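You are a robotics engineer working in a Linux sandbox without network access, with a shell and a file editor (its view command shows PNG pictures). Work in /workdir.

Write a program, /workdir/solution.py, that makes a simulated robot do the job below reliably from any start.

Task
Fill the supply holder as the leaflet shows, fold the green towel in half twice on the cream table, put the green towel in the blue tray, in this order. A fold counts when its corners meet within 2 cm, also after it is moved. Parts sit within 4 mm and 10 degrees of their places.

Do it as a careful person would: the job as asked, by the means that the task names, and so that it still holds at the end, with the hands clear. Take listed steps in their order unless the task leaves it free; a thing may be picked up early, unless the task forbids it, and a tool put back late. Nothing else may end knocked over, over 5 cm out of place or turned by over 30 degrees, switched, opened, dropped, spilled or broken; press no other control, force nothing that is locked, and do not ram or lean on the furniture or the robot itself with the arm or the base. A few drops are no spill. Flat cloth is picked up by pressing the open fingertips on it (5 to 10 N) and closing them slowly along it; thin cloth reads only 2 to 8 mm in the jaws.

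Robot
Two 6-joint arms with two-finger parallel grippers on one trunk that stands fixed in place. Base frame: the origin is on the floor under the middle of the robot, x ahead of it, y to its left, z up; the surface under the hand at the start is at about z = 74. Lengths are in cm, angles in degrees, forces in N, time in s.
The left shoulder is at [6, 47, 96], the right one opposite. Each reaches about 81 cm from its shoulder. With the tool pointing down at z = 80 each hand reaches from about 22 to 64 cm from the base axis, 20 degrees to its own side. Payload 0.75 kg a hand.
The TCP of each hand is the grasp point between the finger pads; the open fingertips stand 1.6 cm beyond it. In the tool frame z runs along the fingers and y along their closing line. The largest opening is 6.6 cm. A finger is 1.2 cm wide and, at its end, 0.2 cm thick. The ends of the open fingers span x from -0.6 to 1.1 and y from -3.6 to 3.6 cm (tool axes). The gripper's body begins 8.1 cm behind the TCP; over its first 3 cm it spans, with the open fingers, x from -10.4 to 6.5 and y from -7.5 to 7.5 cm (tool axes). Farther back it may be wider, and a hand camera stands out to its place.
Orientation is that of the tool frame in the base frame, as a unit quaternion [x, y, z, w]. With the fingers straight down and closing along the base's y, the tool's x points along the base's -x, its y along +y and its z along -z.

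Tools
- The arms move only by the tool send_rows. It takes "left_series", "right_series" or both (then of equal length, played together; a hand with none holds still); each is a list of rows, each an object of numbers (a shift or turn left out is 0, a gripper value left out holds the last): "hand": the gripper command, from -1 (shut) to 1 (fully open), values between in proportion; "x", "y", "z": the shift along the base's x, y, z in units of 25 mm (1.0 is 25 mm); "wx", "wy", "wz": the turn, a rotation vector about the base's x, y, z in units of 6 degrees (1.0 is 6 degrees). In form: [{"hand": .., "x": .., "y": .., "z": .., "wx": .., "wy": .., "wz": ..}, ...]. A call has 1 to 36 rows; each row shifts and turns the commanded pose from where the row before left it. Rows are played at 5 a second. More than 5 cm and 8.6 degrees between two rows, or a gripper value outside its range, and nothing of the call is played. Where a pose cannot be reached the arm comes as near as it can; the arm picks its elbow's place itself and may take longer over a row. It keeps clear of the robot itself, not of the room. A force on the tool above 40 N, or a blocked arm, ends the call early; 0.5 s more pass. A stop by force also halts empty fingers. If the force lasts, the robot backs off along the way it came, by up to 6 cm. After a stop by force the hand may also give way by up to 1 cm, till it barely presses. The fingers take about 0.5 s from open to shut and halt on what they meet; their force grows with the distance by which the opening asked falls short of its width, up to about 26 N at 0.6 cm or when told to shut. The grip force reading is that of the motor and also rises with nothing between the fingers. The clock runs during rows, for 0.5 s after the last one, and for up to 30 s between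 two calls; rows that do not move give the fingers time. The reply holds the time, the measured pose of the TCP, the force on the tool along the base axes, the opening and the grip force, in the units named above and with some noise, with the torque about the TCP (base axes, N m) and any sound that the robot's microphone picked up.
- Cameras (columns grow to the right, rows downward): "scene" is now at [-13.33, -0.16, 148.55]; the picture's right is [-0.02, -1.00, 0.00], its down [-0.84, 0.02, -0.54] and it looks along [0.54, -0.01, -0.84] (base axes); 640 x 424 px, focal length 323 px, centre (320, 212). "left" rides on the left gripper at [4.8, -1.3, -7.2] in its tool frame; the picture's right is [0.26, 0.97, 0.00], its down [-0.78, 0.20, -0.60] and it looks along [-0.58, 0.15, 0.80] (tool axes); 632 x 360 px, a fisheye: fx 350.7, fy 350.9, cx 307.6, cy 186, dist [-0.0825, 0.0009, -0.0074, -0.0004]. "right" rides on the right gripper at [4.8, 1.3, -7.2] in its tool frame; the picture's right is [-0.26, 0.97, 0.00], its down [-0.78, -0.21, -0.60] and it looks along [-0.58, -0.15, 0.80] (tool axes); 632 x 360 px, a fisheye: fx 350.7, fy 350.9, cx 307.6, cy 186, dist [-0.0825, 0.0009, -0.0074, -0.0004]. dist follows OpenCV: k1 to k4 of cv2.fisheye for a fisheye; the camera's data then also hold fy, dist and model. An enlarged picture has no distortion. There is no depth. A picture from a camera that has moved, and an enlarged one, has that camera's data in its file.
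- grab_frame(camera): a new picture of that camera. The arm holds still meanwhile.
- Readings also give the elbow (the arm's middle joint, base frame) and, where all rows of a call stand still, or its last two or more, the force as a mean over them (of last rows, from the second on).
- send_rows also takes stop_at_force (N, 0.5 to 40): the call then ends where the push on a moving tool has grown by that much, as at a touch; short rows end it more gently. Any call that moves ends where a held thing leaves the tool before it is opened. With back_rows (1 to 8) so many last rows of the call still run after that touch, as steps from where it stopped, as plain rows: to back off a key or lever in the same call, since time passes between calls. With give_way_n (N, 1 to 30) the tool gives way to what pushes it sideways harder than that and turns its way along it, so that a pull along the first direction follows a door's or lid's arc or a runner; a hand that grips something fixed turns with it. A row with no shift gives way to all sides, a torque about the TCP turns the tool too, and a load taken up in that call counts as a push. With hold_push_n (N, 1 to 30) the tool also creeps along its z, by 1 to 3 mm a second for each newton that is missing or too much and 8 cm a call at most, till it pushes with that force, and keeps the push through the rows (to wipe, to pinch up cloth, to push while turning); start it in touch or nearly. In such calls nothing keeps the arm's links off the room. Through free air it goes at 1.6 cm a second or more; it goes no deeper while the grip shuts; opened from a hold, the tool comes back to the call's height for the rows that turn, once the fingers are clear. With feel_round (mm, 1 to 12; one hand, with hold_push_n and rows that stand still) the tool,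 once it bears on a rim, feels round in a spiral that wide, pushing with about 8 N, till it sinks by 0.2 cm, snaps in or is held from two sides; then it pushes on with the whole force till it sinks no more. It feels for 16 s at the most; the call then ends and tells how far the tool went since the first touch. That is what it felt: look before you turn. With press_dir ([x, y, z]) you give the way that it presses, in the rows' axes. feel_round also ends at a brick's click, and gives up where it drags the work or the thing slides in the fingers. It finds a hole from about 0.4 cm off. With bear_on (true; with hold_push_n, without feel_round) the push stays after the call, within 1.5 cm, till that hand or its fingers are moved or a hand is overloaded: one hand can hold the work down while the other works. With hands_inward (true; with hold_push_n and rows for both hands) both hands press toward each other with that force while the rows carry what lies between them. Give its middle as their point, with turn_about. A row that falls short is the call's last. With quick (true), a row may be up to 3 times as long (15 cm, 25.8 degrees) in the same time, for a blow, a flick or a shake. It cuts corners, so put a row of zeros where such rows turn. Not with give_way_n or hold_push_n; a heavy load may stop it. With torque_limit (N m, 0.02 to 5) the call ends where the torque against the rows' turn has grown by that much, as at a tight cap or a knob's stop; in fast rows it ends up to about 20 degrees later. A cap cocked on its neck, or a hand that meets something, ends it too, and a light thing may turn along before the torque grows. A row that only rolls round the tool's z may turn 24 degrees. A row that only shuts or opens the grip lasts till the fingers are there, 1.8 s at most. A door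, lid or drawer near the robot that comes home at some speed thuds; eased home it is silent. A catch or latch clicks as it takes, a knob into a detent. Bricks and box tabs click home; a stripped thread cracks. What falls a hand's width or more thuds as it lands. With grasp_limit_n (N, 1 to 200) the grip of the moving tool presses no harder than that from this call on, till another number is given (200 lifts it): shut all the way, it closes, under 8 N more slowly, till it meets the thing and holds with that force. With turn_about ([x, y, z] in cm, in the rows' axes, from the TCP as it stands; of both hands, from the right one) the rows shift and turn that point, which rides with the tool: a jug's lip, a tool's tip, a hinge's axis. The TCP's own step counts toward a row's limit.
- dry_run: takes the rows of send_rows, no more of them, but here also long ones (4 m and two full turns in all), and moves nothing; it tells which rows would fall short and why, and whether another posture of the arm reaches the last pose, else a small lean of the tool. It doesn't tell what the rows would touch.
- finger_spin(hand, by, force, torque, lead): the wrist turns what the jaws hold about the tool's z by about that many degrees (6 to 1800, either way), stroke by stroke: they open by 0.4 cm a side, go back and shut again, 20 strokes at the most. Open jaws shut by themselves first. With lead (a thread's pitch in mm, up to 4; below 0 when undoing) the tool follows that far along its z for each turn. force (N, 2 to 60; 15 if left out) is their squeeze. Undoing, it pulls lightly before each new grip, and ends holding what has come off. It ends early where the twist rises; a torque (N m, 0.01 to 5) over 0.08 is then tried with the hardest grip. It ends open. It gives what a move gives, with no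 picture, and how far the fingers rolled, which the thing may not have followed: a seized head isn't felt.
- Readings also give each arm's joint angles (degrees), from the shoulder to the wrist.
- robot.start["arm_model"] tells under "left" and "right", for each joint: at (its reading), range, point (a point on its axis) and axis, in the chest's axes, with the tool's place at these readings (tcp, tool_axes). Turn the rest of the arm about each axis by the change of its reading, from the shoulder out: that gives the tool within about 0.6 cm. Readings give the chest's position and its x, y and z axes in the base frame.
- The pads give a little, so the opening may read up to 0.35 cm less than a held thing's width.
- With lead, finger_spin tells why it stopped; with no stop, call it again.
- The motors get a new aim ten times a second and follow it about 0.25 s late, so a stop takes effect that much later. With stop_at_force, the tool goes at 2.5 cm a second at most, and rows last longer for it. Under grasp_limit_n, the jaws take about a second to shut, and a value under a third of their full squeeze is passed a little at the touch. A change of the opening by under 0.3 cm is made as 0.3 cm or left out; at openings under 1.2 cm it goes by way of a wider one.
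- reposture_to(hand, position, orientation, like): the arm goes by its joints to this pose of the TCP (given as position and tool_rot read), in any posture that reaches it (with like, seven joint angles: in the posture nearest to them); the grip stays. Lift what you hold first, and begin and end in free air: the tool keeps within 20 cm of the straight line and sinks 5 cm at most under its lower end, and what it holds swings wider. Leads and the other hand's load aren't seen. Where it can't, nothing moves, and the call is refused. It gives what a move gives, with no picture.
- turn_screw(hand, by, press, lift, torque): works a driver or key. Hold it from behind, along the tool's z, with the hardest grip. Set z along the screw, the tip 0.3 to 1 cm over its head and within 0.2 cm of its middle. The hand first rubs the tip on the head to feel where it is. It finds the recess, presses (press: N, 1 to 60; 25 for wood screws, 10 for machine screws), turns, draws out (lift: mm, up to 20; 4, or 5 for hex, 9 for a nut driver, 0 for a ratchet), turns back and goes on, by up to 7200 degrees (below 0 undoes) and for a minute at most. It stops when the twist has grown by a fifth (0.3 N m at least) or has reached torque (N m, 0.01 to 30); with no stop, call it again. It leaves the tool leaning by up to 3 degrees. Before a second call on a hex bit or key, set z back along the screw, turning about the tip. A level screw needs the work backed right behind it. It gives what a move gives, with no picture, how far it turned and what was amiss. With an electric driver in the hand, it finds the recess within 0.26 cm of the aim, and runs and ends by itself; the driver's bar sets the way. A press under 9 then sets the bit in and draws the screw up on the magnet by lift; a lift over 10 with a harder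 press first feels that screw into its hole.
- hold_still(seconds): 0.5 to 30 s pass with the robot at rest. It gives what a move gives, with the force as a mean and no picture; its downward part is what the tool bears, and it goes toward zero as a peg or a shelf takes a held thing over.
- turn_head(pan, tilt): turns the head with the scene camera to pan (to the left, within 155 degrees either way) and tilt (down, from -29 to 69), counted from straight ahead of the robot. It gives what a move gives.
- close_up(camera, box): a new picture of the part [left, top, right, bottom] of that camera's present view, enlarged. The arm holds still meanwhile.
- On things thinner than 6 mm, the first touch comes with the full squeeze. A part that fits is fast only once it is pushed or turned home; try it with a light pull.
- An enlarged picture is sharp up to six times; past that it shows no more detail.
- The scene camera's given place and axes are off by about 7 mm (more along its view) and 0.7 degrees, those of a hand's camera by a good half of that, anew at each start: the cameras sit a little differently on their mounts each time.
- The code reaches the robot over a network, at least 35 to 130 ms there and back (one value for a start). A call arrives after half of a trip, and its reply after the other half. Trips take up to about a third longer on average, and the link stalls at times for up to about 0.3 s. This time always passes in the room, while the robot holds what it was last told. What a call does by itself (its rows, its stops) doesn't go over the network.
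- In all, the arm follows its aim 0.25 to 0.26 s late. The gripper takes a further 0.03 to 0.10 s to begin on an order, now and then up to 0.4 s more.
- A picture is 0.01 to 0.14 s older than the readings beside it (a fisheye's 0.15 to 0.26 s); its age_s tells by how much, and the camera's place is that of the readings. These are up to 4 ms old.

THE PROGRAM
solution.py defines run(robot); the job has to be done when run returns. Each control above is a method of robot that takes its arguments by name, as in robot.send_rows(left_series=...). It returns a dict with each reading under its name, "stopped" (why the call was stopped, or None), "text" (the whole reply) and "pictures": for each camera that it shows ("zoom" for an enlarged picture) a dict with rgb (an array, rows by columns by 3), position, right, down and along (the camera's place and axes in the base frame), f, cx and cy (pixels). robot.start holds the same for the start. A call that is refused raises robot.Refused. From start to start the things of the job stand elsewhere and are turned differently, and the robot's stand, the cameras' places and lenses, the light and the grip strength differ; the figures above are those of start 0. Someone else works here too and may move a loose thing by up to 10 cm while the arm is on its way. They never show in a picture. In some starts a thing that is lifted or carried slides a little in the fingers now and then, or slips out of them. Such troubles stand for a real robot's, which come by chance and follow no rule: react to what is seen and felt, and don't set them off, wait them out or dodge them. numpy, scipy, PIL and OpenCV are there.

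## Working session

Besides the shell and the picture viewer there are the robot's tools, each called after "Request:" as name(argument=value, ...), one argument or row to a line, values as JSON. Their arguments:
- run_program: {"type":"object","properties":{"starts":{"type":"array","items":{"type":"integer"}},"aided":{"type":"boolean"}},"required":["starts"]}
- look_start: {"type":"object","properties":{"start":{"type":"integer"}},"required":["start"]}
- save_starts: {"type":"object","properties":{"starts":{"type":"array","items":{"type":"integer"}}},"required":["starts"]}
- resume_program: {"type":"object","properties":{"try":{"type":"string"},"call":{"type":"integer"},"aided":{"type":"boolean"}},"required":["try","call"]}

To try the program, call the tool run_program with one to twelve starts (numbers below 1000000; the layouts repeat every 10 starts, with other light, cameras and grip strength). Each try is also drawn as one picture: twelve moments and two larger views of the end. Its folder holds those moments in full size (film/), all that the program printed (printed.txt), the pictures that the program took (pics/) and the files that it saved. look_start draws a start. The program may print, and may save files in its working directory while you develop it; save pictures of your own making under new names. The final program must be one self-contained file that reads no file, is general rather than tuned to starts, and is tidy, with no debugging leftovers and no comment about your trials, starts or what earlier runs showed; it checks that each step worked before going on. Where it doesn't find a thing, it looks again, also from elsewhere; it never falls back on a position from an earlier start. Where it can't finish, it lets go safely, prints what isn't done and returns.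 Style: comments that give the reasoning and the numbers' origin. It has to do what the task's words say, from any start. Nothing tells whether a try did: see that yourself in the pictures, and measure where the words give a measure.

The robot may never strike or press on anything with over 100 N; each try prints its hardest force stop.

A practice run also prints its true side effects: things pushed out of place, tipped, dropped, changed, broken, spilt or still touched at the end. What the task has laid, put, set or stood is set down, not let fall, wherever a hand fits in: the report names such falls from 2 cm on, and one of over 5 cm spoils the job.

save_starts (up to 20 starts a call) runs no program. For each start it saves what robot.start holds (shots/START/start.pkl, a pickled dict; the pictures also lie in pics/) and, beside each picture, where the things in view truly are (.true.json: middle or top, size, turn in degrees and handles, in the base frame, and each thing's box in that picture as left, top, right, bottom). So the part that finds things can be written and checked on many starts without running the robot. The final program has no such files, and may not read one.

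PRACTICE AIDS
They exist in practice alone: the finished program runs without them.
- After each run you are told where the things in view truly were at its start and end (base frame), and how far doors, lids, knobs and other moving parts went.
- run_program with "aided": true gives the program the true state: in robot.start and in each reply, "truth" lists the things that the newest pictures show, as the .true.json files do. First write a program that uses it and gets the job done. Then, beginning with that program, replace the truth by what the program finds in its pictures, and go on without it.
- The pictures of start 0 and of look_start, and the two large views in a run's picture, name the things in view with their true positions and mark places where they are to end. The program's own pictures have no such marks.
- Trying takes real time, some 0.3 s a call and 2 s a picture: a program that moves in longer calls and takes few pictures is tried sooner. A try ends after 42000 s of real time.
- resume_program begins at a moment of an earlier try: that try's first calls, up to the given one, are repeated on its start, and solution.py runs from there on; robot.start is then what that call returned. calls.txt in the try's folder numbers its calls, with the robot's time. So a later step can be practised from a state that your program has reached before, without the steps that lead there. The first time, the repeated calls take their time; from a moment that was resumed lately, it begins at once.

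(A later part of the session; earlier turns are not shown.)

```bash
cd /workdir && cat src/90_main.py && cat src/40_survey.py
```

```text
# ---------------------------------------------------------------- the job

def survey(rig):
    """Clear the view, correct the scene camera, and find what stays put: holder, leaflet and table edge."""
    rig.park()
    rig.aim_head(*HEAD_VIEWS[0])
    overview = rig.zoom(OVERVIEW)
    holder, tray = look_for(rig, find_holder, "the holder", overview), look_for(rig, find_tray, "the tray", overview)
    holder = level_scene(rig, holder, tray, overview.pos)[0]
    overview = overview.moved(rig.scene_error, SCENE_PIVOT)
    seats, leaflet = look_for(rig, find_leaflet, "the leaflet", overview)
    table_edge = look_for(rig, find_table_edge, "the table's edge", overview)
    return Filler(rig, holder, leaflet, seats), Folder(rig, table_edge, tray)


def run(robot):
    rig = Rig(robot)
    to_do = ["fill the holder", "fold the towel once", "fold it again", "put it in the tray"]
    try:
        filler, folder = survey(rig)
        persist(rig, filler.calibrate)
        if not SKIP_FILL: #DEV
            filler.fill()
        to_do.pop(0)
        persist(rig, folder.first_fold)
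        to_do.pop(0)
        folder.smooth_crease()
        persist(rig, folder.second_fold)
        to_do.pop(0)
        persist(rig, folder.transfer)
        folder.check_stowed()
        print("All done.")
    except (Trouble, robot.Refused) as trouble:
        log('TROUBLE',trouble) #DEV
        rig.withdraw()
        print(f"Stopped: {trouble}. Not done: {'; '.join(to_do)}.")

# ---------------------------------------------------------------- finding the things

WORK_AREA = ([15, -65], [100, 65])                # the table top as far as the arms reach, and some more
OVERVIEW = [[22, 56, TABLE], [22, -50, TABLE], [90, 60, TABLE + 14], [90, -50, TABLE]]
HEAD_VIEWS = [(5, 50), (20, 46), (-10, 54)]       # pan and tilt; the first shows all of WORK_AREA
TOWEL_SIZE = np.array([28.0, 40.0])               # flat, along x and y (measured in the scene camera's pictures)


class Leaflet(Solid):
    """The leaflet as an obstacle: a sheet on its foot line, leaning back by at least 15 degrees."""

    def __init__(self, left, right):
        back = np.cross(unit(left - right), UP)
        super().__init__((left + right) / 2, np.column_stack([back, unit(left - right), UP]) @ rot([0, 15, 0]))
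        self.half = norm(left - right) / 2

    def gap(self, points):
        return box_gap(points, [0, -self.half, -5], [20, self.half, 29])


def block(low, high):
    """The eight corners of a box."""
    return np.array(list(itertools.product(*zip(low, high))), float)


def rectangles(view, colour, z, size):
    """Patches of a colour that might be a level rectangle of this size (long, short), the likeliest first:
    the middle of each, and axes with x along its long side."""
    plan, found = Plan(*WORK_AREA, 0.3, z), []
    for contour in blobs(plan.draw(view, colour_map(view, colour)) > 0.4, close=2, least=0.4 * np.prod(size) / 0.09):
        middle, sides, angle = cv2.minAreaRect(contour)
        misfit = norm(np.log(np.sort(sides)[::-1] * plan.cell / size)) + 1 - cv2.contourArea(contour) / np.prod(sides)
        yaw = angle + (90 if sides[1] > sides[0] else 0)
        found.append((misfit, at(plan.place(middle), TABLE), rot([0, 0, (yaw + 90) % 180 - 90])))
    return [f[1:] for f in sorted(found, key=lambda f: f[0]) if f[0] < 1.0]


def fit_in_scene(view, thing):
    """The thing moved to where a scene picture shows it, and the share of its edges found there.

    Its known size tells its distance, so its height over the table shows the camera's own error.
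    """
    start = rough_shift(view, thing, 1.6)
    change, share = align(view, thing, [0.5, 0.5, 6, 2, 2, 1.5], (12, 8, 6, 4, 3, 2), start=start)
    return thing.moved(change, thing.pos), share


def find_holder(rig, overview):
    size = [Holder.WIDTH, Holder.DEPTH]
    for middle, _ in rectangles(overview, "wood", TABLE + 1, size)[:3]:
        view = rig.zoom(middle + block([-11, -15, 0], [11, 15, 4]))
        for middle, axes in rectangles(view, "wood", TABLE + 1, size)[:1]:
            ways = [axes @ rot([0, 0, turn]) for turn in (90, -90)]
            holder, share = max((fit_in_scene(view, Holder(middle - way[:, 0] * size[1] / 2, way)) for way in ways),
                                key=lambda fit: fit[1])
            if share > 0.5:
                return holder
    return None


def find_tray(rig, overview):
    for middle, _ in rectangles(overview, "blue", TABLE + 2, 2 * Tray.HALF + 1)[:2]:
        view = rig.zoom(middle + block([-19, -16, 0], [19, 16, 4]))
        for middle, axes in rectangles(view, "blue", TABLE + 2, 2 * Tray.HALF + 1)[:1]:
            tray, share = fit_in_scene(view, Tray(middle, axes))
            if share > 0.4:
                return tray
    return None


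def find_table_edge(rig, overview):
    """x of the table's near edge in front of the robot, or of as much of it as the robot's stand lets be seen."""
    plan = Plan([15, -22], [60, 22], 0.25, TABLE)
    top = cv2.morphologyEx((plan.draw(overview, colour_map(overview, "cream")) > 0.5).astype(np.uint8), cv2.MORPH_OPEN, disc(1))
    return plan.low[0] + plan.cell * np.percentile(top.argmax(1)[top.any(1)], 30) if top.any() else None


def read_panel(view, contour):
    """If the patch is the leaflet's drawing of the filled holder from above: which part is at which seat."""
    hull = cv2.convexHull(contour)
    corners = cv2.approxPolyDP(hull, 0.04 * cv2.arcLength(hull, True), True)[:, 0].astype(np.float32)
    if len(corners) != 4 or cv2.contourArea(contour) < 0.85 * cv2.contourArea(hull):
        return None
    corners = corners[[np.argmax(corners @ way) for way in ([-1, 1], [1, 1], [1, -1], [-1, -1])]]
    half, depth = Holder.WIDTH / 2, Holder.DEPTH   # the drawing has the pockets at the bottom, the pegs at the top
    to_picture = cv2.getPerspectiveTransform(np.float32([[0, half], [0, -half], [depth, -half], [depth, half]]), corners)
    seats = Holder.PEGS + Holder.POCKETS
    match = np.zeros((len(PARTS), len(seats)))
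    for (i, part), (j, seat) in itertools.product(enumerate(PARTS), enumerate(seats)):
        on_peg = j < len(Holder.PEGS)
        if on_peg == part.name.endswith("spool") and (on_peg or part.radius < seat[2]):
            circle = ring([*seat[:2], 0], 0.3 if part.top_radius < 1 else 0.72 * part.radius)[:, :2]
            uv = cv2.perspectiveTransform(circle[None].astype(np.float32), to_picture)[0]
            shade = sample(colour_map(view, part.colour), uv)
            if part.colour == "orange":   # the bottle's white shoulder is larger than its cap, and not like wood
                uv = cv2.perspectiveTransform(ring([*seat[:2], 0], 1.15)[None, :, :2].astype(np.float32), to_picture)[0]
                shade = np.minimum(sample(colour_map(view, "white") + colour_map(view, "cream"), uv), 1)
            match[i, j] = shade.mean()
    chosen = linear_sum_assignment(-match)
    if np.sort(match[chosen])[1] < 0.4 or match[chosen].min() == 0:   # five clear ones also settle the sixth
        return None
    return {PARTS[i].name: seats[j] for i, j in zip(*chosen)}


def find_leaflet(rig, overview):
    """The seat of each part as the leaflet shows it, and the leaflet itself; None if it cannot be read."""
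    def drawings(view, least):
        for contour in blobs(colour_map(view, "wood") > 0.3, close=1, least=least):
            shape = filled(cv2.convexHull(contour), view.rgb.shape)
            size = np.sqrt(shape.sum())
            around = cv2.dilate(shape, disc(0.15 * size + 1)) > cv2.dilate(shape, disc(0.05 * size))
            if colour_map(view, "white")[around].mean() > 0.4:
                yield contour

    found = list(drawings(overview, 60))
    if not found:
        return None
    view = rig.zoom(overview.on_plane(np.vstack(found), TABLE), margin=18)
    pixels = view.rgb.reshape(-1, 3)
    view.maps["table"] = np.median(pixels[pixels.min(1) > np.median(pixels.min(1))], axis=0) * CREAM / PAPER
    for contour in drawings(view, 1000):
        seats = read_panel(view, contour)
        if seats:
            sheet = max(blobs(colour_map(view, "white") > 0.5, close=3),
                        key=lambda c: cv2.pointPolygonTest(c, contour.mean(0), True))
            ground = view.on_plane(sheet, TABLE)
            hull = ground[cv2.convexHull(ground[:, :2].astype(np.float32), returnPoints=False)[:, 0]]
            sides = list(zip(hull, np.roll(hull, -1, axis=0)))   # anticlockwise: the near ones run from left to right
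            start, end = max(sides, key=lambda side: side[0][1] - side[1][1])
            way = unit(end - start)
            foot = (ground - start)[np.abs((ground - start) @ np.cross(UP, way)) < 2] @ way
            return seats, Leaflet(start + foot.min() * way, start + foot.max() * way)
    return None


class Towel:
    """The towel as a scene picture shows it from above: its green pattern, its outline, and the outline's
    corners (near left, near right, far right, far left)."""

    def __init__(self, view, rough):
        self.view, self.plan = view, Plan(rough.min(0) - 12, rough.max(0) + 12, 0.1, TABLE + 0.1)
        self.pattern = self.plan.draw(view, greenness(view.rgb))
        checks = filled(blobs(self.pattern > 0.05, close=10)[0], self.plan.shape)
        # Its pale stripes reach up to 0.7 cm beyond the green checks, and are a tenth greener than the table.
        top = blur(self.plan.draw(view, view.rgb), 0.8) + 2
        tint = np.log(top[..., 1] / top[..., 0])
        bare = self.plan.draw(view, colour_map(view, "cream")) * (1 - cv2.dilate(checks, disc(9)))
        tint -= blur(tint * bare, 20) / (blur(bare, 20) + 1e-6)
        cloth = checks | (tint > 0.06) & (top.min(2) > 30) & cv2.dilate(checks, disc(7))
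        self.outline = self.plan.place(blobs(cv2.morphologyEx(cloth, cv2.MORPH_OPEN, disc(1)), close=10)[0])
        self.middle = (self.outline.min(0) + self.outline.max(0)) / 2
        angle = cv2.minAreaRect(self.outline[:, :2].astype(np.float32))[2]
        self.axes = rot([0, 0, (angle + 45) % 90 - 45])
        ways = np.array([[-1, 1, 0], [-1, -1, 0], [1, -1, 0], [1, 1, 0]]) @ self.axes.T
        self.corners = self.outline[np.argmax(self.outline @ ways.T, axis=0)]
        self.size = np.ptp(np.percentile(self.outline @ self.axes, [8, 92], axis=0), axis=0)[:2]

    def edge(self, point, way, half=1.2):
        """Where a path 2 * half wide through point, going that way, leaves the towel."""
        offsets = self.outline - at(point, self.plan.z)
        along = offsets[np.abs(offsets @ np.cross(UP, way)) < half] @ way
        return at(point, TABLE) + way * along.max()


def find_towel(rig, overview):
    plan = Plan(*WORK_AREA, 0.3, TABLE)
    for contour in blobs(plan.draw(overview, colour_map(overview, "green")) > 0.4, close=4, least=60 / 0.09)[:1]:
        rough = plan.place(contour)
        return Towel(rig.zoom(block(rough.min(0) - [3, 3, 0], rough.max(0) + [3, 3, 2])), rough)
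    return None


def look_for(rig, finder, what, overview=None):
    """Run a finder on a picture of the table; failing that, clear the view and try with the head turned."""
    found = finder(rig, overview or rig.zoom(OVERVIEW))
    for head in HEAD_VIEWS if found is None else ():
        rig.park()
        rig.aim_head(*head)
        found = finder(rig, rig.zoom(OVERVIEW))
        if found is not None:
            if head != HEAD_VIEWS[0]:
                rig.aim_head(*HEAD_VIEWS[0])
            break
    if found is None:
        raise Trouble(f"cannot find {what}")
    return found


def level_scene(rig, holder, tray, eye):
    """Correct the scene camera, along its view and about the forward axis, so that both things stand on the table."""
    places = np.array([holder.world([Holder.DEPTH / 2, 0, 0]), tray.pos])
    along = unit(SCENE_PIVOT - eye)
    slopes = np.c_[np.radians(places[:, 1] - SCENE_PIVOT[1]), [along[2]] * 2]
    roll, shift = np.linalg.solve(slopes.T @ slopes + np.diag([0.1, 0.02]), slopes.T @ (TABLE - places[:, 2]))
    rig.scene_error = np.r_[roll, 0, 0, shift * along]
    return [thing.moved(rig.scene_error, SCENE_PIVOT).levelled() for thing in (holder, tray)]


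def locate(view, part, feet, others=(), mask=None, lift=0.0):
    """The part standing at the best of these places, or None. lift is how far its height may be off."""
    part = part.posed(part.pos, np.eye(3))
    foot, score = best_foot(view, part, feet, mask)
    if score < 0.55:
        return None
    part = part.posed(foot, np.eye(3))
    pixels = view.focal[0] / norm(foot - view.pos)   # per cm
    reaches = [max(k * pixels, 2) for k in (0.4, 0.25, 0.15, 0.08, 0.05)]
    change, share = align(view, part, [0, 0, 0, 0.5, 0.5, lift], reaches, others=others, mask=mask)
    return part.moved(change, foot) if share > 0.35 else None


def area(middle, half, z, cell=0.5):
    """A list of places on a level grid round middle."""
    return Plan(middle[:2] - half, middle[:2] + half + cell, cell, z).points.reshape(-1, 3)
```

```bash
cd /workdir && cat src/20_robot.py && cat src/50_fill.py
```

```text
# ---------------------------------------------------------------- arms

def finger_rings(opening):
    """Cross-sections of both fingers from tip to root, in tool axes, four corners each (measured in side views)."""
    sections = [(1.7, -0.5, 0.75, 0.0, 0.25), (0.85, -0.75, 0.95, 0.0, 0.5), (0.0, -1.0, 1.1, 0.0, 0.8),
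                (-1.0, -1.35, 1.3, 0.05, 1.2), (-2.0, -1.7, 1.5, 0.1, 1.6), (-3.0, -2.15, 1.8, 0.15, 2.0),
                (-4.0, -2.6, 2.1, 0.2, 2.3), (-5.5, -3.1, 2.8, 0.3, 2.7)]   # z, x from, x to, inner and outer face
    return np.array([[[[x, side * (opening / 2 + y), z] for x in (x0, x1) for y in (inner, outer)]
                      for z, x0, x1, inner, outer in sections] for side in (-1, 1)])


def hand_points(opening):
    """Points on the outside of the hand, in tool axes: fingers, their rail, and the cameras on both sides."""
    rings = finger_rings(opening)
    boxes = [([-2, -7.6, -9.8], [2, 7.6, -7.3]), ([2, -2.3, -9.4], [6.4, 2.3, -7.0]), ([-12, -2.3, -13.8], [-7, 2.3, -9.4])]
    solid = [np.stack(np.meshgrid(*(np.linspace(a, b, int((b - a) / 1.5) + 2) for a, b in zip(*box))), -1) for box in boxes]
    return np.vstack([p.reshape(-1, 3) for p in [rings, (rings[:, :, 1] + rings[:, :, 3]) / 2] + solid])


def tool(yaw=0.0, lean=0.0):
    """Tool axes: fingers down, the hand leaning back towards the robot by lean, all turned about the vertical by yaw."""
    return rot([0, 0, yaw]) @ rot([0, -lean, 0]) @ DOWN


def tips(xy, height, axes):
    """The pose that has the middle of the fingertips this high over the table."""
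    return at(xy, TABLE + height) - TIP * axes[:, 2], axes


class Arm:
    """One arm: its kinematics and what has been learned of the error of its readings.

    'True' poses are in the frame of the scene camera, in which everything is located.
    """

    JOINTS = [0, 1, 3, 4, 5, 6]    # the third of the seven listed joints is locked
    REACH = 59.3                   # shoulder to wrist: 60.6 when stretched, less a margin
    WRIST = 20.0                   # wrist to TCP (arm model)
    # Degrees that each joint's command has to go back before friction lets the joint follow. Measured by
    # reversing them, and taken a little low so as not to overshoot; the shoulder's holds at 50 cm of reach.
    PLAY = np.array([0.35, 1.3, 0.9, 0.2, 0.1, 0.0])

    def __init__(self, rig, side):
        self.rig, self.side = rig, side
        self.sign = 1 if side == "left" else -1
        self.model = rig.state["arm_model"][side]
        self.chest = np.array(rig.state["chest position"], float)
        self.shoulder = self.chest + self.model["point"][1]
        self.sightings = []        # (read TCP, Jacobian, error as turn and shift)
        self.mount = None          # true less given place of the hand camera, tool axes
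        self.lead = np.zeros(6)    # where each joint's command stands in its play, from -1 to 1

    def reading(self, name):
        return self.rig.state[f"{self.side}_{name}"]

    @property
    def width(self):
        return self.reading("grip_width")

    def read_pose(self):
        return np.array(self.reading("position"), float), Rotation.from_quat(self.reading("tool_rot")).as_matrix()

    def _kinematics(self, angles):
        """TCP, tool axes, and the Jacobian (turn, shift) per degree of each joint."""
        m, turn, shift, axes, points = self.model, np.eye(3), self.chest, [], []
        for j in self.JOINTS:
            axis, point = np.array(m["axis"][j]), np.array(m["point"][j])
            axes.append(turn @ axis)
            points.append(turn @ point + shift)
            step = rot(axis * (angles[j] - m["at"][j]))
            shift, turn = shift + turn @ (point - step @ point), turn @ step
        tcp, axes = turn @ m["tcp"] + shift, np.array(axes)
        jacobian = np.hstack([axes, np.radians(np.cross(axes, tcp - np.array(points)))]).T
        return tcp, turn @ np.array(m["tool_axes"]).T, jacobian

    def _jacobian_at(self, pos, axes):
        angles = np.array(self.reading("joint angles"), float)
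        for _ in range(25):
            tcp, tool, jacobian = self._kinematics(angles)
            miss = np.r_[rotvec(axes @ tool.T), pos - tcp]
            if norm(miss) < 0.3:
                break
            step = np.linalg.solve(jacobian.T @ jacobian + 1e-3 * np.eye(6), jacobian.T @ miss)
            angles[self.JOINTS] += step / max(1, np.abs(step).max() / 20)
        return jacobian

    @staticmethod
    def _covariance(a, b):
        """Prior of the error at two poses: offsets of the joints (the wrist's are the large ones),
        the scene camera's own error, and a part that changes over a hand's length or two."""
        joints = np.diag(np.square([1.0, 1.0, 1.0, 4.0, 2.0, 3.0]))
        common = np.diag(np.square([0.5] * 3 + [1.0] * 3))
        local = np.diag(np.square([0.5] * 3 + [0.35] * 3)) * np.exp(-0.5 * (norm(a[0] - b[0]) / 15) ** 2)
        return a[1] @ joints @ b[1].T + common + local

    def learn(self, pos, axes):
        """Note that the tool is truly at this pose now."""
        read_pos, read_axes = self.read_pose()
        error = np.r_[rotvec(axes @ read_axes.T), pos - read_pos]
        self.sightings = [s for s in self.sightings if norm(s[0] - read_pos) > 2.5]
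        self.sightings.append((read_pos, self._jacobian_at(read_pos, read_axes), error))
        play = np.diag(np.square([0.35] * 3 + [0.15] * 3) .tolist() * len(self.sightings))
        gram = np.block([[self._covariance(a, b) for b in self.sightings] for a in self.sightings])
        self.weights = np.linalg.solve(gram + play, np.concatenate([s[2] for s in self.sightings]))

    def error(self, pos, axes):
        """Expected error (turn, shift) of the readings at a pose: a Gaussian process over the sightings."""
        if not self.sightings:
            return np.zeros(6)
        here = (pos, self._jacobian_at(pos, axes))
        return np.hstack([self._covariance(here, s) for s in self.sightings]) @ self.weights

    def pose(self):
        """Best estimate of the true pose."""
        pos, axes = self.read_pose()
        error = self.error(pos, axes)
        return pos + error[3:], rot(error[:3]) @ axes

    def to_reading(self, pos, axes):
        """What the arm will read when it is truly at this pose."""
        error = np.zeros(6)
        for _ in range(2):
            error = self.error(pos - error[3:], rot(-error[:3]) @ axes)
        return pos - error[3:], rot(-error[:3]) @ axes

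    def reaches(self, pos, axes):
        pos, axes = self.to_reading(np.asarray(pos, float), axes)
        return norm(pos - self.WRIST * axes[:, 2] - self.shoulder) < self.REACH

    def reachable(self, xy, height, axes):
        """The fingertips' pose, with the hand leaning back towards the robot as far as the reach asks."""
        for lean in range(0, 31, 2):
            pose = tips(xy, height, rot([0, -lean, 0]) @ axes)
            if self.reaches(*pose):
                break
        return pose

    def look(self):
        """A hand picture, its camera placed by the best estimate; view.tcp and view.tool are the pose with it."""
        self.rig.call("hold_still", seconds=0.5)  # the picture is up to 0.26 s old: let the arm settle
        return self.view(self.rig.call("grab_frame", camera=self.side)["pictures"][self.side])

    def view(self, picture):
        view, (read_pos, read_axes) = View(picture), self.read_pose()
        if self.mount is not None:
            view.pos = view.pos + read_axes @ self.mount
        view = view.moved(self.error(read_pos, read_axes), read_pos)
        view.tcp, view.tool = self.pose()
        return view

    def correct(self, change):
        """Learn from a picture whose camera had to be moved by change (about the TCP) to fit."""
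        pos, axes = self.pose()
        self.learn(pos + change[3:], rot(change[:3]) @ axes)

    def go(self, *poses, **options):
        return self.rig.move({self: poses}, **options)

    def can_go(self, *poses):
        """Whether the robot itself expects to get through these poses."""
        reply = self.rig.robot.dry_run(**{f"{self.side}_series": [row(leg) for leg in self.legs(poses)]})
        return not reply.get(f"{self.side} hand would fall short")

    def legs(self, poses):
        """The (turn, shift) from each of these true poses to the next, beginning where the tool is."""
        read = [self.read_pose()] + [self.to_reading(np.asarray(p, float), r) for p, r in poses]
        return [np.r_[rotvec(b[1] @ a[1].T), b[0] - a[0]] for a, b in zip(read, read[1:])]

    def rows(self, steps):
        """Rows for these steps (turn, shift), with the play added for each joint that reverses."""
        angles, rows = np.array(self.reading("joint angles"), float), []
        for step in steps:
            tcp, _, jacobian = self._kinematics(angles)
            turns = np.linalg.solve(jacobian.T @ jacobian + 1e-5 * np.eye(6), jacobian.T @ step).clip(-20, 20)
            angles[self.JOINTS] += turns
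            cross = np.clip(self.lead + np.clip(turns / 0.08, -1, 1), -1, 1) - self.lead
            self.lead += cross
            play = self.PLAY * [1, norm((tcp - self.shoulder)[:2]) / 50, 1, 1, 1, 1]
            rows.append(row(step + jacobian @ (cross * play / 2)))
        return rows

    def nudge(self, point, shift, down=0.0):
        """Shift a point of the tool (tool axes) sideways by a few millimetres while the tool sinks by down.

        The shift is left to the wrist, whose play is the smallest: half a centimetre tilts the tool by under
        two degrees, and shoulder and elbow need not reverse. A small roll to and fro keeps the wrist from sticking.
        """
        axes = self.pose()[1]
        wrist = self._kinematics(np.array(self.reading("joint angles"), float))[2][:, 3:5]
        moves = wrist[3:] + np.radians(np.cross(wrist[:3].T, axes @ point)).T
        step = wrist @ np.linalg.lstsq(moves[:2], shift[:2], rcond=0.1)[0].clip(-3, 3) - np.r_[0, 0, 0, UP * down]
        roll = np.r_[2 * self.read_pose()[1][:, 2], 0, 0, 0]
        return self.send(self.rows([step / 2 + roll, step / 2 - roll]))["stopped"]

    def send(self, rows, **options):
        return self.rig.call("send_rows", **{f"{self.side}_series": rows}, **options)

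    def grip(self, width, rows=3, **options):
        return self.send([{"hand": hand_value(width)}] + [{}] * (rows - 1), **options)


def hand_value(width):
    """Gripper command for an opening in cm."""
    return float(np.clip(2 * width / FULL - 1, -1, 1))


def row(step):
    """A row of send_rows from a turn in degrees and a shift in cm."""
    return dict(zip(("wx", "wy", "wz", "x", "y", "z"), (np.asarray(step, float) / np.repeat([6, 2.5], 3)).tolist()))


SCENE_PIVOT = np.array([50.0, 0.0, TABLE])


class Rig:
    """The robot with its latest readings."""

    def __init__(self, robot):
        self.robot, self.state = robot, dict(robot.start)
        self.left, self.right = Arm(self, "left"), Arm(self, "right")
        self.frame = None                 # the scene camera's whole view, for aiming its enlargements
        self.scene_error = np.zeros(6)    # its true less its given place: turn about SCENE_PIVOT, shift

    def call(self, name, **arguments):
        reply = getattr(self.robot, name)(**arguments)
        self.state.update(reply)
        return reply

    def move(self, paths, speed=15.0, opening=None, **options):
        """Lead one or both tools through lists of true poses, at speed cm/s. Returns why it stopped, or None."""
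        steps = {arm: [] for arm in paths}
        for legs in zip(*(arm.legs(poses) for arm, poses in paths.items())):
            # Five rows a second; 3.4 cm and 6 degrees a row leave room for the play under the rows' limit.
            count = int(np.ceil(max(max(norm(leg[3:]) * 5 / min(speed, 17), norm(leg[:3]) / 6, 2) for leg in legs)))
            for arm, leg in zip(paths, legs):
                steps[arm] += [leg / count] * count
        series = {arm: arm.rows(steps[arm]) for arm in paths}
        for rows in series.values():
            if opening is not None:
                rows[0]["hand"] = hand_value(opening)
        total = len(next(iter(series.values())))
        for first in range(0, total, 36):
            part = {f"{arm.side}_series": rows[first:first + 36] for arm, rows in series.items()}
            stopped = self.call("send_rows", **part, **options)["stopped"]
            if stopped:
                return stopped
        return None

    def park(self):
        """Both hands up and to the sides, where they hide nothing from the scene camera."""
        self.move({arm: [([25, arm.sign * 50, 108], DOWN)] for arm in (self.left, self.right)}, speed=20)

    def withdraw(self):
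        """Let go of anything in the fingers, go straight up out of the way of things, and park."""
        arms = (self.left, self.right)
        for arm in arms:
            arm.grip(FULL)
        self.move({arm: [(at(pos, max(pos[2], TABLE + 14)), axes)] for arm in arms for pos, axes in [arm.pose()]}, 12)
        self.park()

    def aim_head(self, pan, tilt):
        self.call("turn_head", pan=pan, tilt=tilt)
        self.call("hold_still", seconds=0.5)
        self.frame = View(self.call("grab_frame", camera="scene")["pictures"]["scene"])

    def zoom(self, points, margin=4):
        """An enlarged scene picture that shows these points."""
        frame = self.frame.moved(self.scene_error, SCENE_PIVOT)
        uv = frame.project(np.asarray(points, float).reshape(-1, 3))
        low = np.clip(uv.min(0) - margin, 0, frame.size - 20)
        high = np.clip(uv.max(0) + margin, low + 19, frame.size - 1)
        reply = self.call("close_up", camera="scene", box=[int(v) for v in np.r_[low, high]])
        return View(reply["pictures"]["zoom"]).moved(self.scene_error, SCENE_PIVOT)


def persist(rig, step, *arguments, tries=3):
    """Do a step, starting it afresh with empty, parked hands after each setback."""
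    for _ in range(tries):
        try:
            return step(*arguments)
        except Setback as setback:
            reason = str(setback)
            print(f"Setback: {reason}.")
            log('SETBACK',reason) #DEV
            rig.withdraw()
    raise Trouble(reason)

# ---------------------------------------------------------------- filling the holder

PAD = np.array([0.12, 0.0, 0.7])   # the middle of the finger pads, tool axes
GRIP = 20                          # N: holds the parts against the push into their seats and spares the bottle


class Filler:
    """Puts the parts into the holder with the left hand."""

    def __init__(self, rig, holder, leaflet, seats):
        self.rig, self.arm, self.holder, self.leaflet, self.seats = rig, rig.left, holder, leaflet, seats
        self.parts = {}      # by name, where last seen
        self.seated = set()

    def seat(self, part):
        """Where the part's foot belongs."""
        return self.holder.world([*self.seats[part.name][:2], Holder.FLOOR])

    def others(self, part):
        return [p for name, p in self.parts.items() if name != part.name]

    def survey(self):
        """Find the parts on the table, with the hands parked."""
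        view = self.rig.zoom(self.holder.pos + block([-26, -16, 0], [16, 24, 6]))
        feet = area(self.holder.pos, 28, TABLE)
        feet = feet[view.inside(view.project(feet))]
        for part in PARTS:
            if part.name not in self.seated:
                found = locate(view, part, feet)
                log(part.name,found and found.pos) #DEV
                if found:
                    self.parts[part.name] = found
                else:
                    self.parts.pop(part.name, None)

    def calibrate(self):
        """Learn the left arm's error: roughly from the towel's checks, then from the holder itself."""
        self.survey()
        first_sighting(self.arm, look_for(self.rig, find_towel, "the towel"))
        self.arm.go((self.holder.world([0, 0, 12]), tool(0, 10)))
        if not sight_thing(self.arm, self.arm.look(), self.holder, 1.4, list(self.parts.values())):
            raise Setback("the left hand's camera does not recognise the holder")

    @staticmethod
    def grip_height(part):
        """Of the pads over the part's foot: the fingertips have to stay above the rail when it is in a pocket."""
        return 1.9 if part.name.endswith("spool") else 2.7

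    @staticmethod
    def opening(part):
        return min(2 * part.radius + 2.0, 6.5)

    def grasp_pose(self, part, foot, axes):
        return foot + UP * self.grip_height(part) - axes @ PAD, axes

    @staticmethod
    def clearance(pose, points, obstacles):
        return min(thing.distance(pose[0] + points @ pose[1].T).min() for thing in obstacles)

    def plans(self, part):
        """Tool axes for picking the part up and for setting it down, the roomiest pairs first.

        Both have the same lean, so that the part stays upright; a lean also gives reach.
        """
        obstacles, found = self.others(part) + [self.holder, self.leaflet], []
        front = heading(self.holder.axes[:, 0])
        for lean in (10, 15, 20, 25, 0):
            choices = []
            for foot, opening, yaws in ((part.pos, self.opening(part), range(-100, 101, 10)),
                                        (self.seat(part), 2 * part.radius + 0.9, range(-40, 41, 10))):
                poses = {yaw: self.grasp_pose(part, foot, tool(front + yaw, lean)) for yaw in yaws}
                choices.append([(min(self.clearance(pose, hand_points(opening), obstacles), 1.0) - 0.004 * abs(yaw), pose[1])
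                                for yaw, pose in poses.items() if self.arm.reaches(pose[0] + UP * 5, pose[1])])
            found += [(min(a, b) + 0.3 * (a + b) - 0.01 * abs(lean - 10), pick, place)
                      for (a, pick), (b, place) in itertools.product(*choices)]
        found.sort(key=lambda plan: -plan[0])
        log('plans',[(round(s,2),rotvec(a@DOWN.T).round(),rotvec(b@DOWN.T).round()) for s,a,b in found[:1]]) #DEV
        return [plan[1:] for plan in found]

    def travel(self, pos, axes, held=None, opening=None):
        """Up, across and down, no higher than is needed to clear the things on the way by 1.5 cm."""
        now, now_axes = self.arm.pose()
        points, obstacles = hand_points(opening or self.arm.width), list(self.parts.values())
        if held:
            points = np.vstack([points, held.world(ring([0, 0, 0], held.radius, 1.0)[:, :3]), held.pos])
            obstacles = self.others(held)
        turn, shares = rotvec(axes @ now_axes.T), np.linspace(0, 1, int(norm(pos - now)) + 4)
        way = np.vstack([at(now + t * (pos - now), 0) + points @ (rot(t * turn) @ now_axes).T for t in shares])
        height = min(now[2], pos[2])
        while min(thing.distance(way + UP * height).min() for thing in obstacles + [self.holder]) < 1.5:
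            height += 0.5
        stopped = self.arm.go((at(now, max(height, now[2])), now_axes), (at(pos, max(height, pos[2])), axes), (pos, axes),
                              speed=17, opening=opening)
        log(' travel',round(height-TABLE,1),self.arm.pose()[0]-pos,stopped) #DEV
        self.check_grip(held)
        if norm(self.arm.pose()[0] - pos) > 2:   # the high corner of the way was just out of reach
            self.arm.go((pos, axes), speed=10)

    def check_grip(self, held):
        if held and abs(self.arm.width - 2 * held.radius) > 0.8:
            raise Setback(f"the {held.name} is not in the fingers")

    def sight_held(self, view, held):
        """The held part in tool axes, from a hand picture; None if it doesn't show where it should."""
        part = held.posed(view.tcp + view.tool @ held.pos, view.tool @ held.axes)
        mask = finger_mask(self.arm, view, 5)
        pivot = part.world([0, 0, self.grip_height(part)])
        change, share = align(view, part, [3, 3, 0, 0.3, 0.3, 0.3], (20, 14, 9, 6, 4, 3, 2), pivot, others=[self.holder], mask=mask)
        part = part.moved(change, pivot)
        log(' held',change,round(share,2),part.axes[:,2]) #DEV
        return part.posed(view.tool.T @ (part.pos - view.tcp), view.tool.T @ part.axes)

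    def in_room(self, held):
        tcp, axes = self.arm.pose()
        return held.posed(tcp + axes @ held.pos, axes @ held.axes)

    def hover(self, part):
        """Get the open hand over the part, following it if it has been moved. Returns it as seen from there
        and the tool axes for picking it up and for setting it down."""
        for _ in range(3):
            pick, place = self.plans(part)[0]
            above = at(self.grasp_pose(part, part.pos, pick)[0], TABLE + part.height + 3.5)
            self.travel(above, pick, opening=self.opening(part))
            view = self.arm.look()
            mask = finger_mask(self.arm, view)
            seen = locate(view, part, area(part.pos, 11, TABLE), self.others(part) + [self.holder], mask, lift=0.4)
            log(' seen',seen and seen.pos-part.pos) #DEV
            keep(view,[seen or part],[],mask) #DEV
            if seen is None:
                break
            if norm(seen.pos - part.pos) < 1.5:
                return seen, pick, place
            part = self.parts[part.name] = seen.levelled()
        raise Setback(f"the {part.name} is no longer where it was")

    def pick(self, part):
        """Take the part up; returns it in tool axes, and the tool axes for setting it down."""
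        arm = self.arm
        seen, pick, place = self.hover(part)
        pos, _ = self.grasp_pose(part, seen.pos, pick)
        arm.go((at(pos, arm.pose()[0][2] - 1), pick), (pos + UP, pick), speed=10)
        arm.go((pos, pick), speed=5)
        miss = pos - arm.pose()[0]
        log(' at',miss) #DEV
        if norm(miss[:2]) > 0.2:
            arm.nudge(PAD, miss)
        tcp, axes = arm.pose()
        arm.grip(0, rows=5, grasp_limit_n=GRIP)
        log(' grip',arm.width,arm.pose()[0]-pos) #DEV
        held = seen.posed(axes.T @ (seen.pos - tcp) * [1, 0, 1], axes.T)
        self.check_grip(held)
        return held, place

    def sight(self, held):
        view = self.arm.look()
        held = self.sight_held(view, held)
        sight_thing(self.arm, view, self.holder, 0.6, self.others(held) + [self.in_room(held)])
        log(' foot',self.in_room(held).pos-self.seat(held),'true',tfoot(self.rig,held)) #DEV
        return held

    def lower(self, held, rim):
        """Steer the part down into its seat in small steps, till it bears on something.

        The seats leave 0.17 cm of room a side. The arm is soft, so the push is gentle as long as the command
        is no more than 0.6 cm ahead of the part; on the rim, it then drops in as soon as it is steered right.
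        """
        seat, ahead, stalls = self.seat(held), 0.0, 0
        for _ in range(22):
            miss = self.in_room(held).pos - seat
            over, off = miss[2] - rim, norm(miss[:2])
            if over > 0.7:
                down = over - 0.4
            elif over > -0.3:
                down = 0.3 if off < 0.12 + 0.3 * max(over, 0) or over < 0.1 else 0.0
            else:
                down = np.clip(miss[2] + 0.2, 0.3, 0.6)
            down = min(down, max(0.6 - ahead, 0) if over < 0.15 else 9)
            stalls += ahead > 0.45
            log('   step',miss,round(down,2),round(ahead,2),self.arm.reading('force')) #DEV
            if miss[2] < 0.1 or stalls > (0 if miss[2] < 0.4 else 4):
                return
            self.arm.nudge(held.pos, -miss * (0.8 if off > 0.06 else 0), down)
            self.check_grip(held)
            sunk = miss[2] - (self.in_room(held).pos - seat)[2]
            ahead = max(ahead + down - sunk, 0) if over - sunk < 0.15 else 0.0

    def place(self, held, axes):
        arm, seat = self.arm, self.seat(held)
        rim = (Holder.PEG_TOP if held.name.endswith("spool") else Holder.RAIL_TOP) - Holder.FLOOR
        self.travel(seat + UP * (rim + 1.7) - axes @ held.pos, axes, held)
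        held = self.sight(held)
        for _ in range(5):
            part = self.in_room(held)
            if norm((part.pos - seat)[:2]) > 0.8 or part.axes[2, 2] < 0.997 or part.pos[2] < seat[2] + rim + 0.3:
                tcp, now = arm.pose()
                axes = rot(np.degrees(np.cross(part.axes[:, 2], UP))) @ now
                pos = seat + UP * (rim + 1.0) - axes @ held.pos
                arm.go((at(tcp, pos[2] + 0.8), now), (pos + 0.8 * UP, axes), (pos, axes), speed=6)
                held = self.sight(held)
            self.lower(held, rim)
            held = self.sight(held)
            if self.in_room(held).pos[2] < seat[2] + 0.4:
                break
            log(' RETRY') #DEV
        arm.grip(2 * held.radius + 0.9, rows=3)
        tcp, now = arm.pose()
        arm.go((tcp + UP * (held.height - self.grip_height(held) + 2.5), now), speed=10)
        self.parts[held.name] = held.posed(seat, np.eye(3))
        self.seated.add(held.name)

    def fetch(self, part, fresh):
        if next(fresh, True):
            self.survey()
        if part.name not in self.parts:
            raise Setback(f"cannot find the {part.name}")
        self.place(*self.pick(self.parts[part.name]))

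    def fill(self):
        for part in PARTS:
            log('==',part.name) #DEV
            persist(self.rig, self.fetch, part, iter([False]), tries=4)
        self.rig.withdraw()
        view = self.rig.zoom(self.holder.world(block([-2, -12, 0], [14, 12, 8])))
        for part in PARTS:
            seen = locate(view, part, area(self.seat(part), 2, self.seat(part)[2]), self.others(part) + [self.holder])
            log('CHECK',part.name,seen and seen.pos-self.seat(part),tfoot(self.rig,part)) #DEV
```

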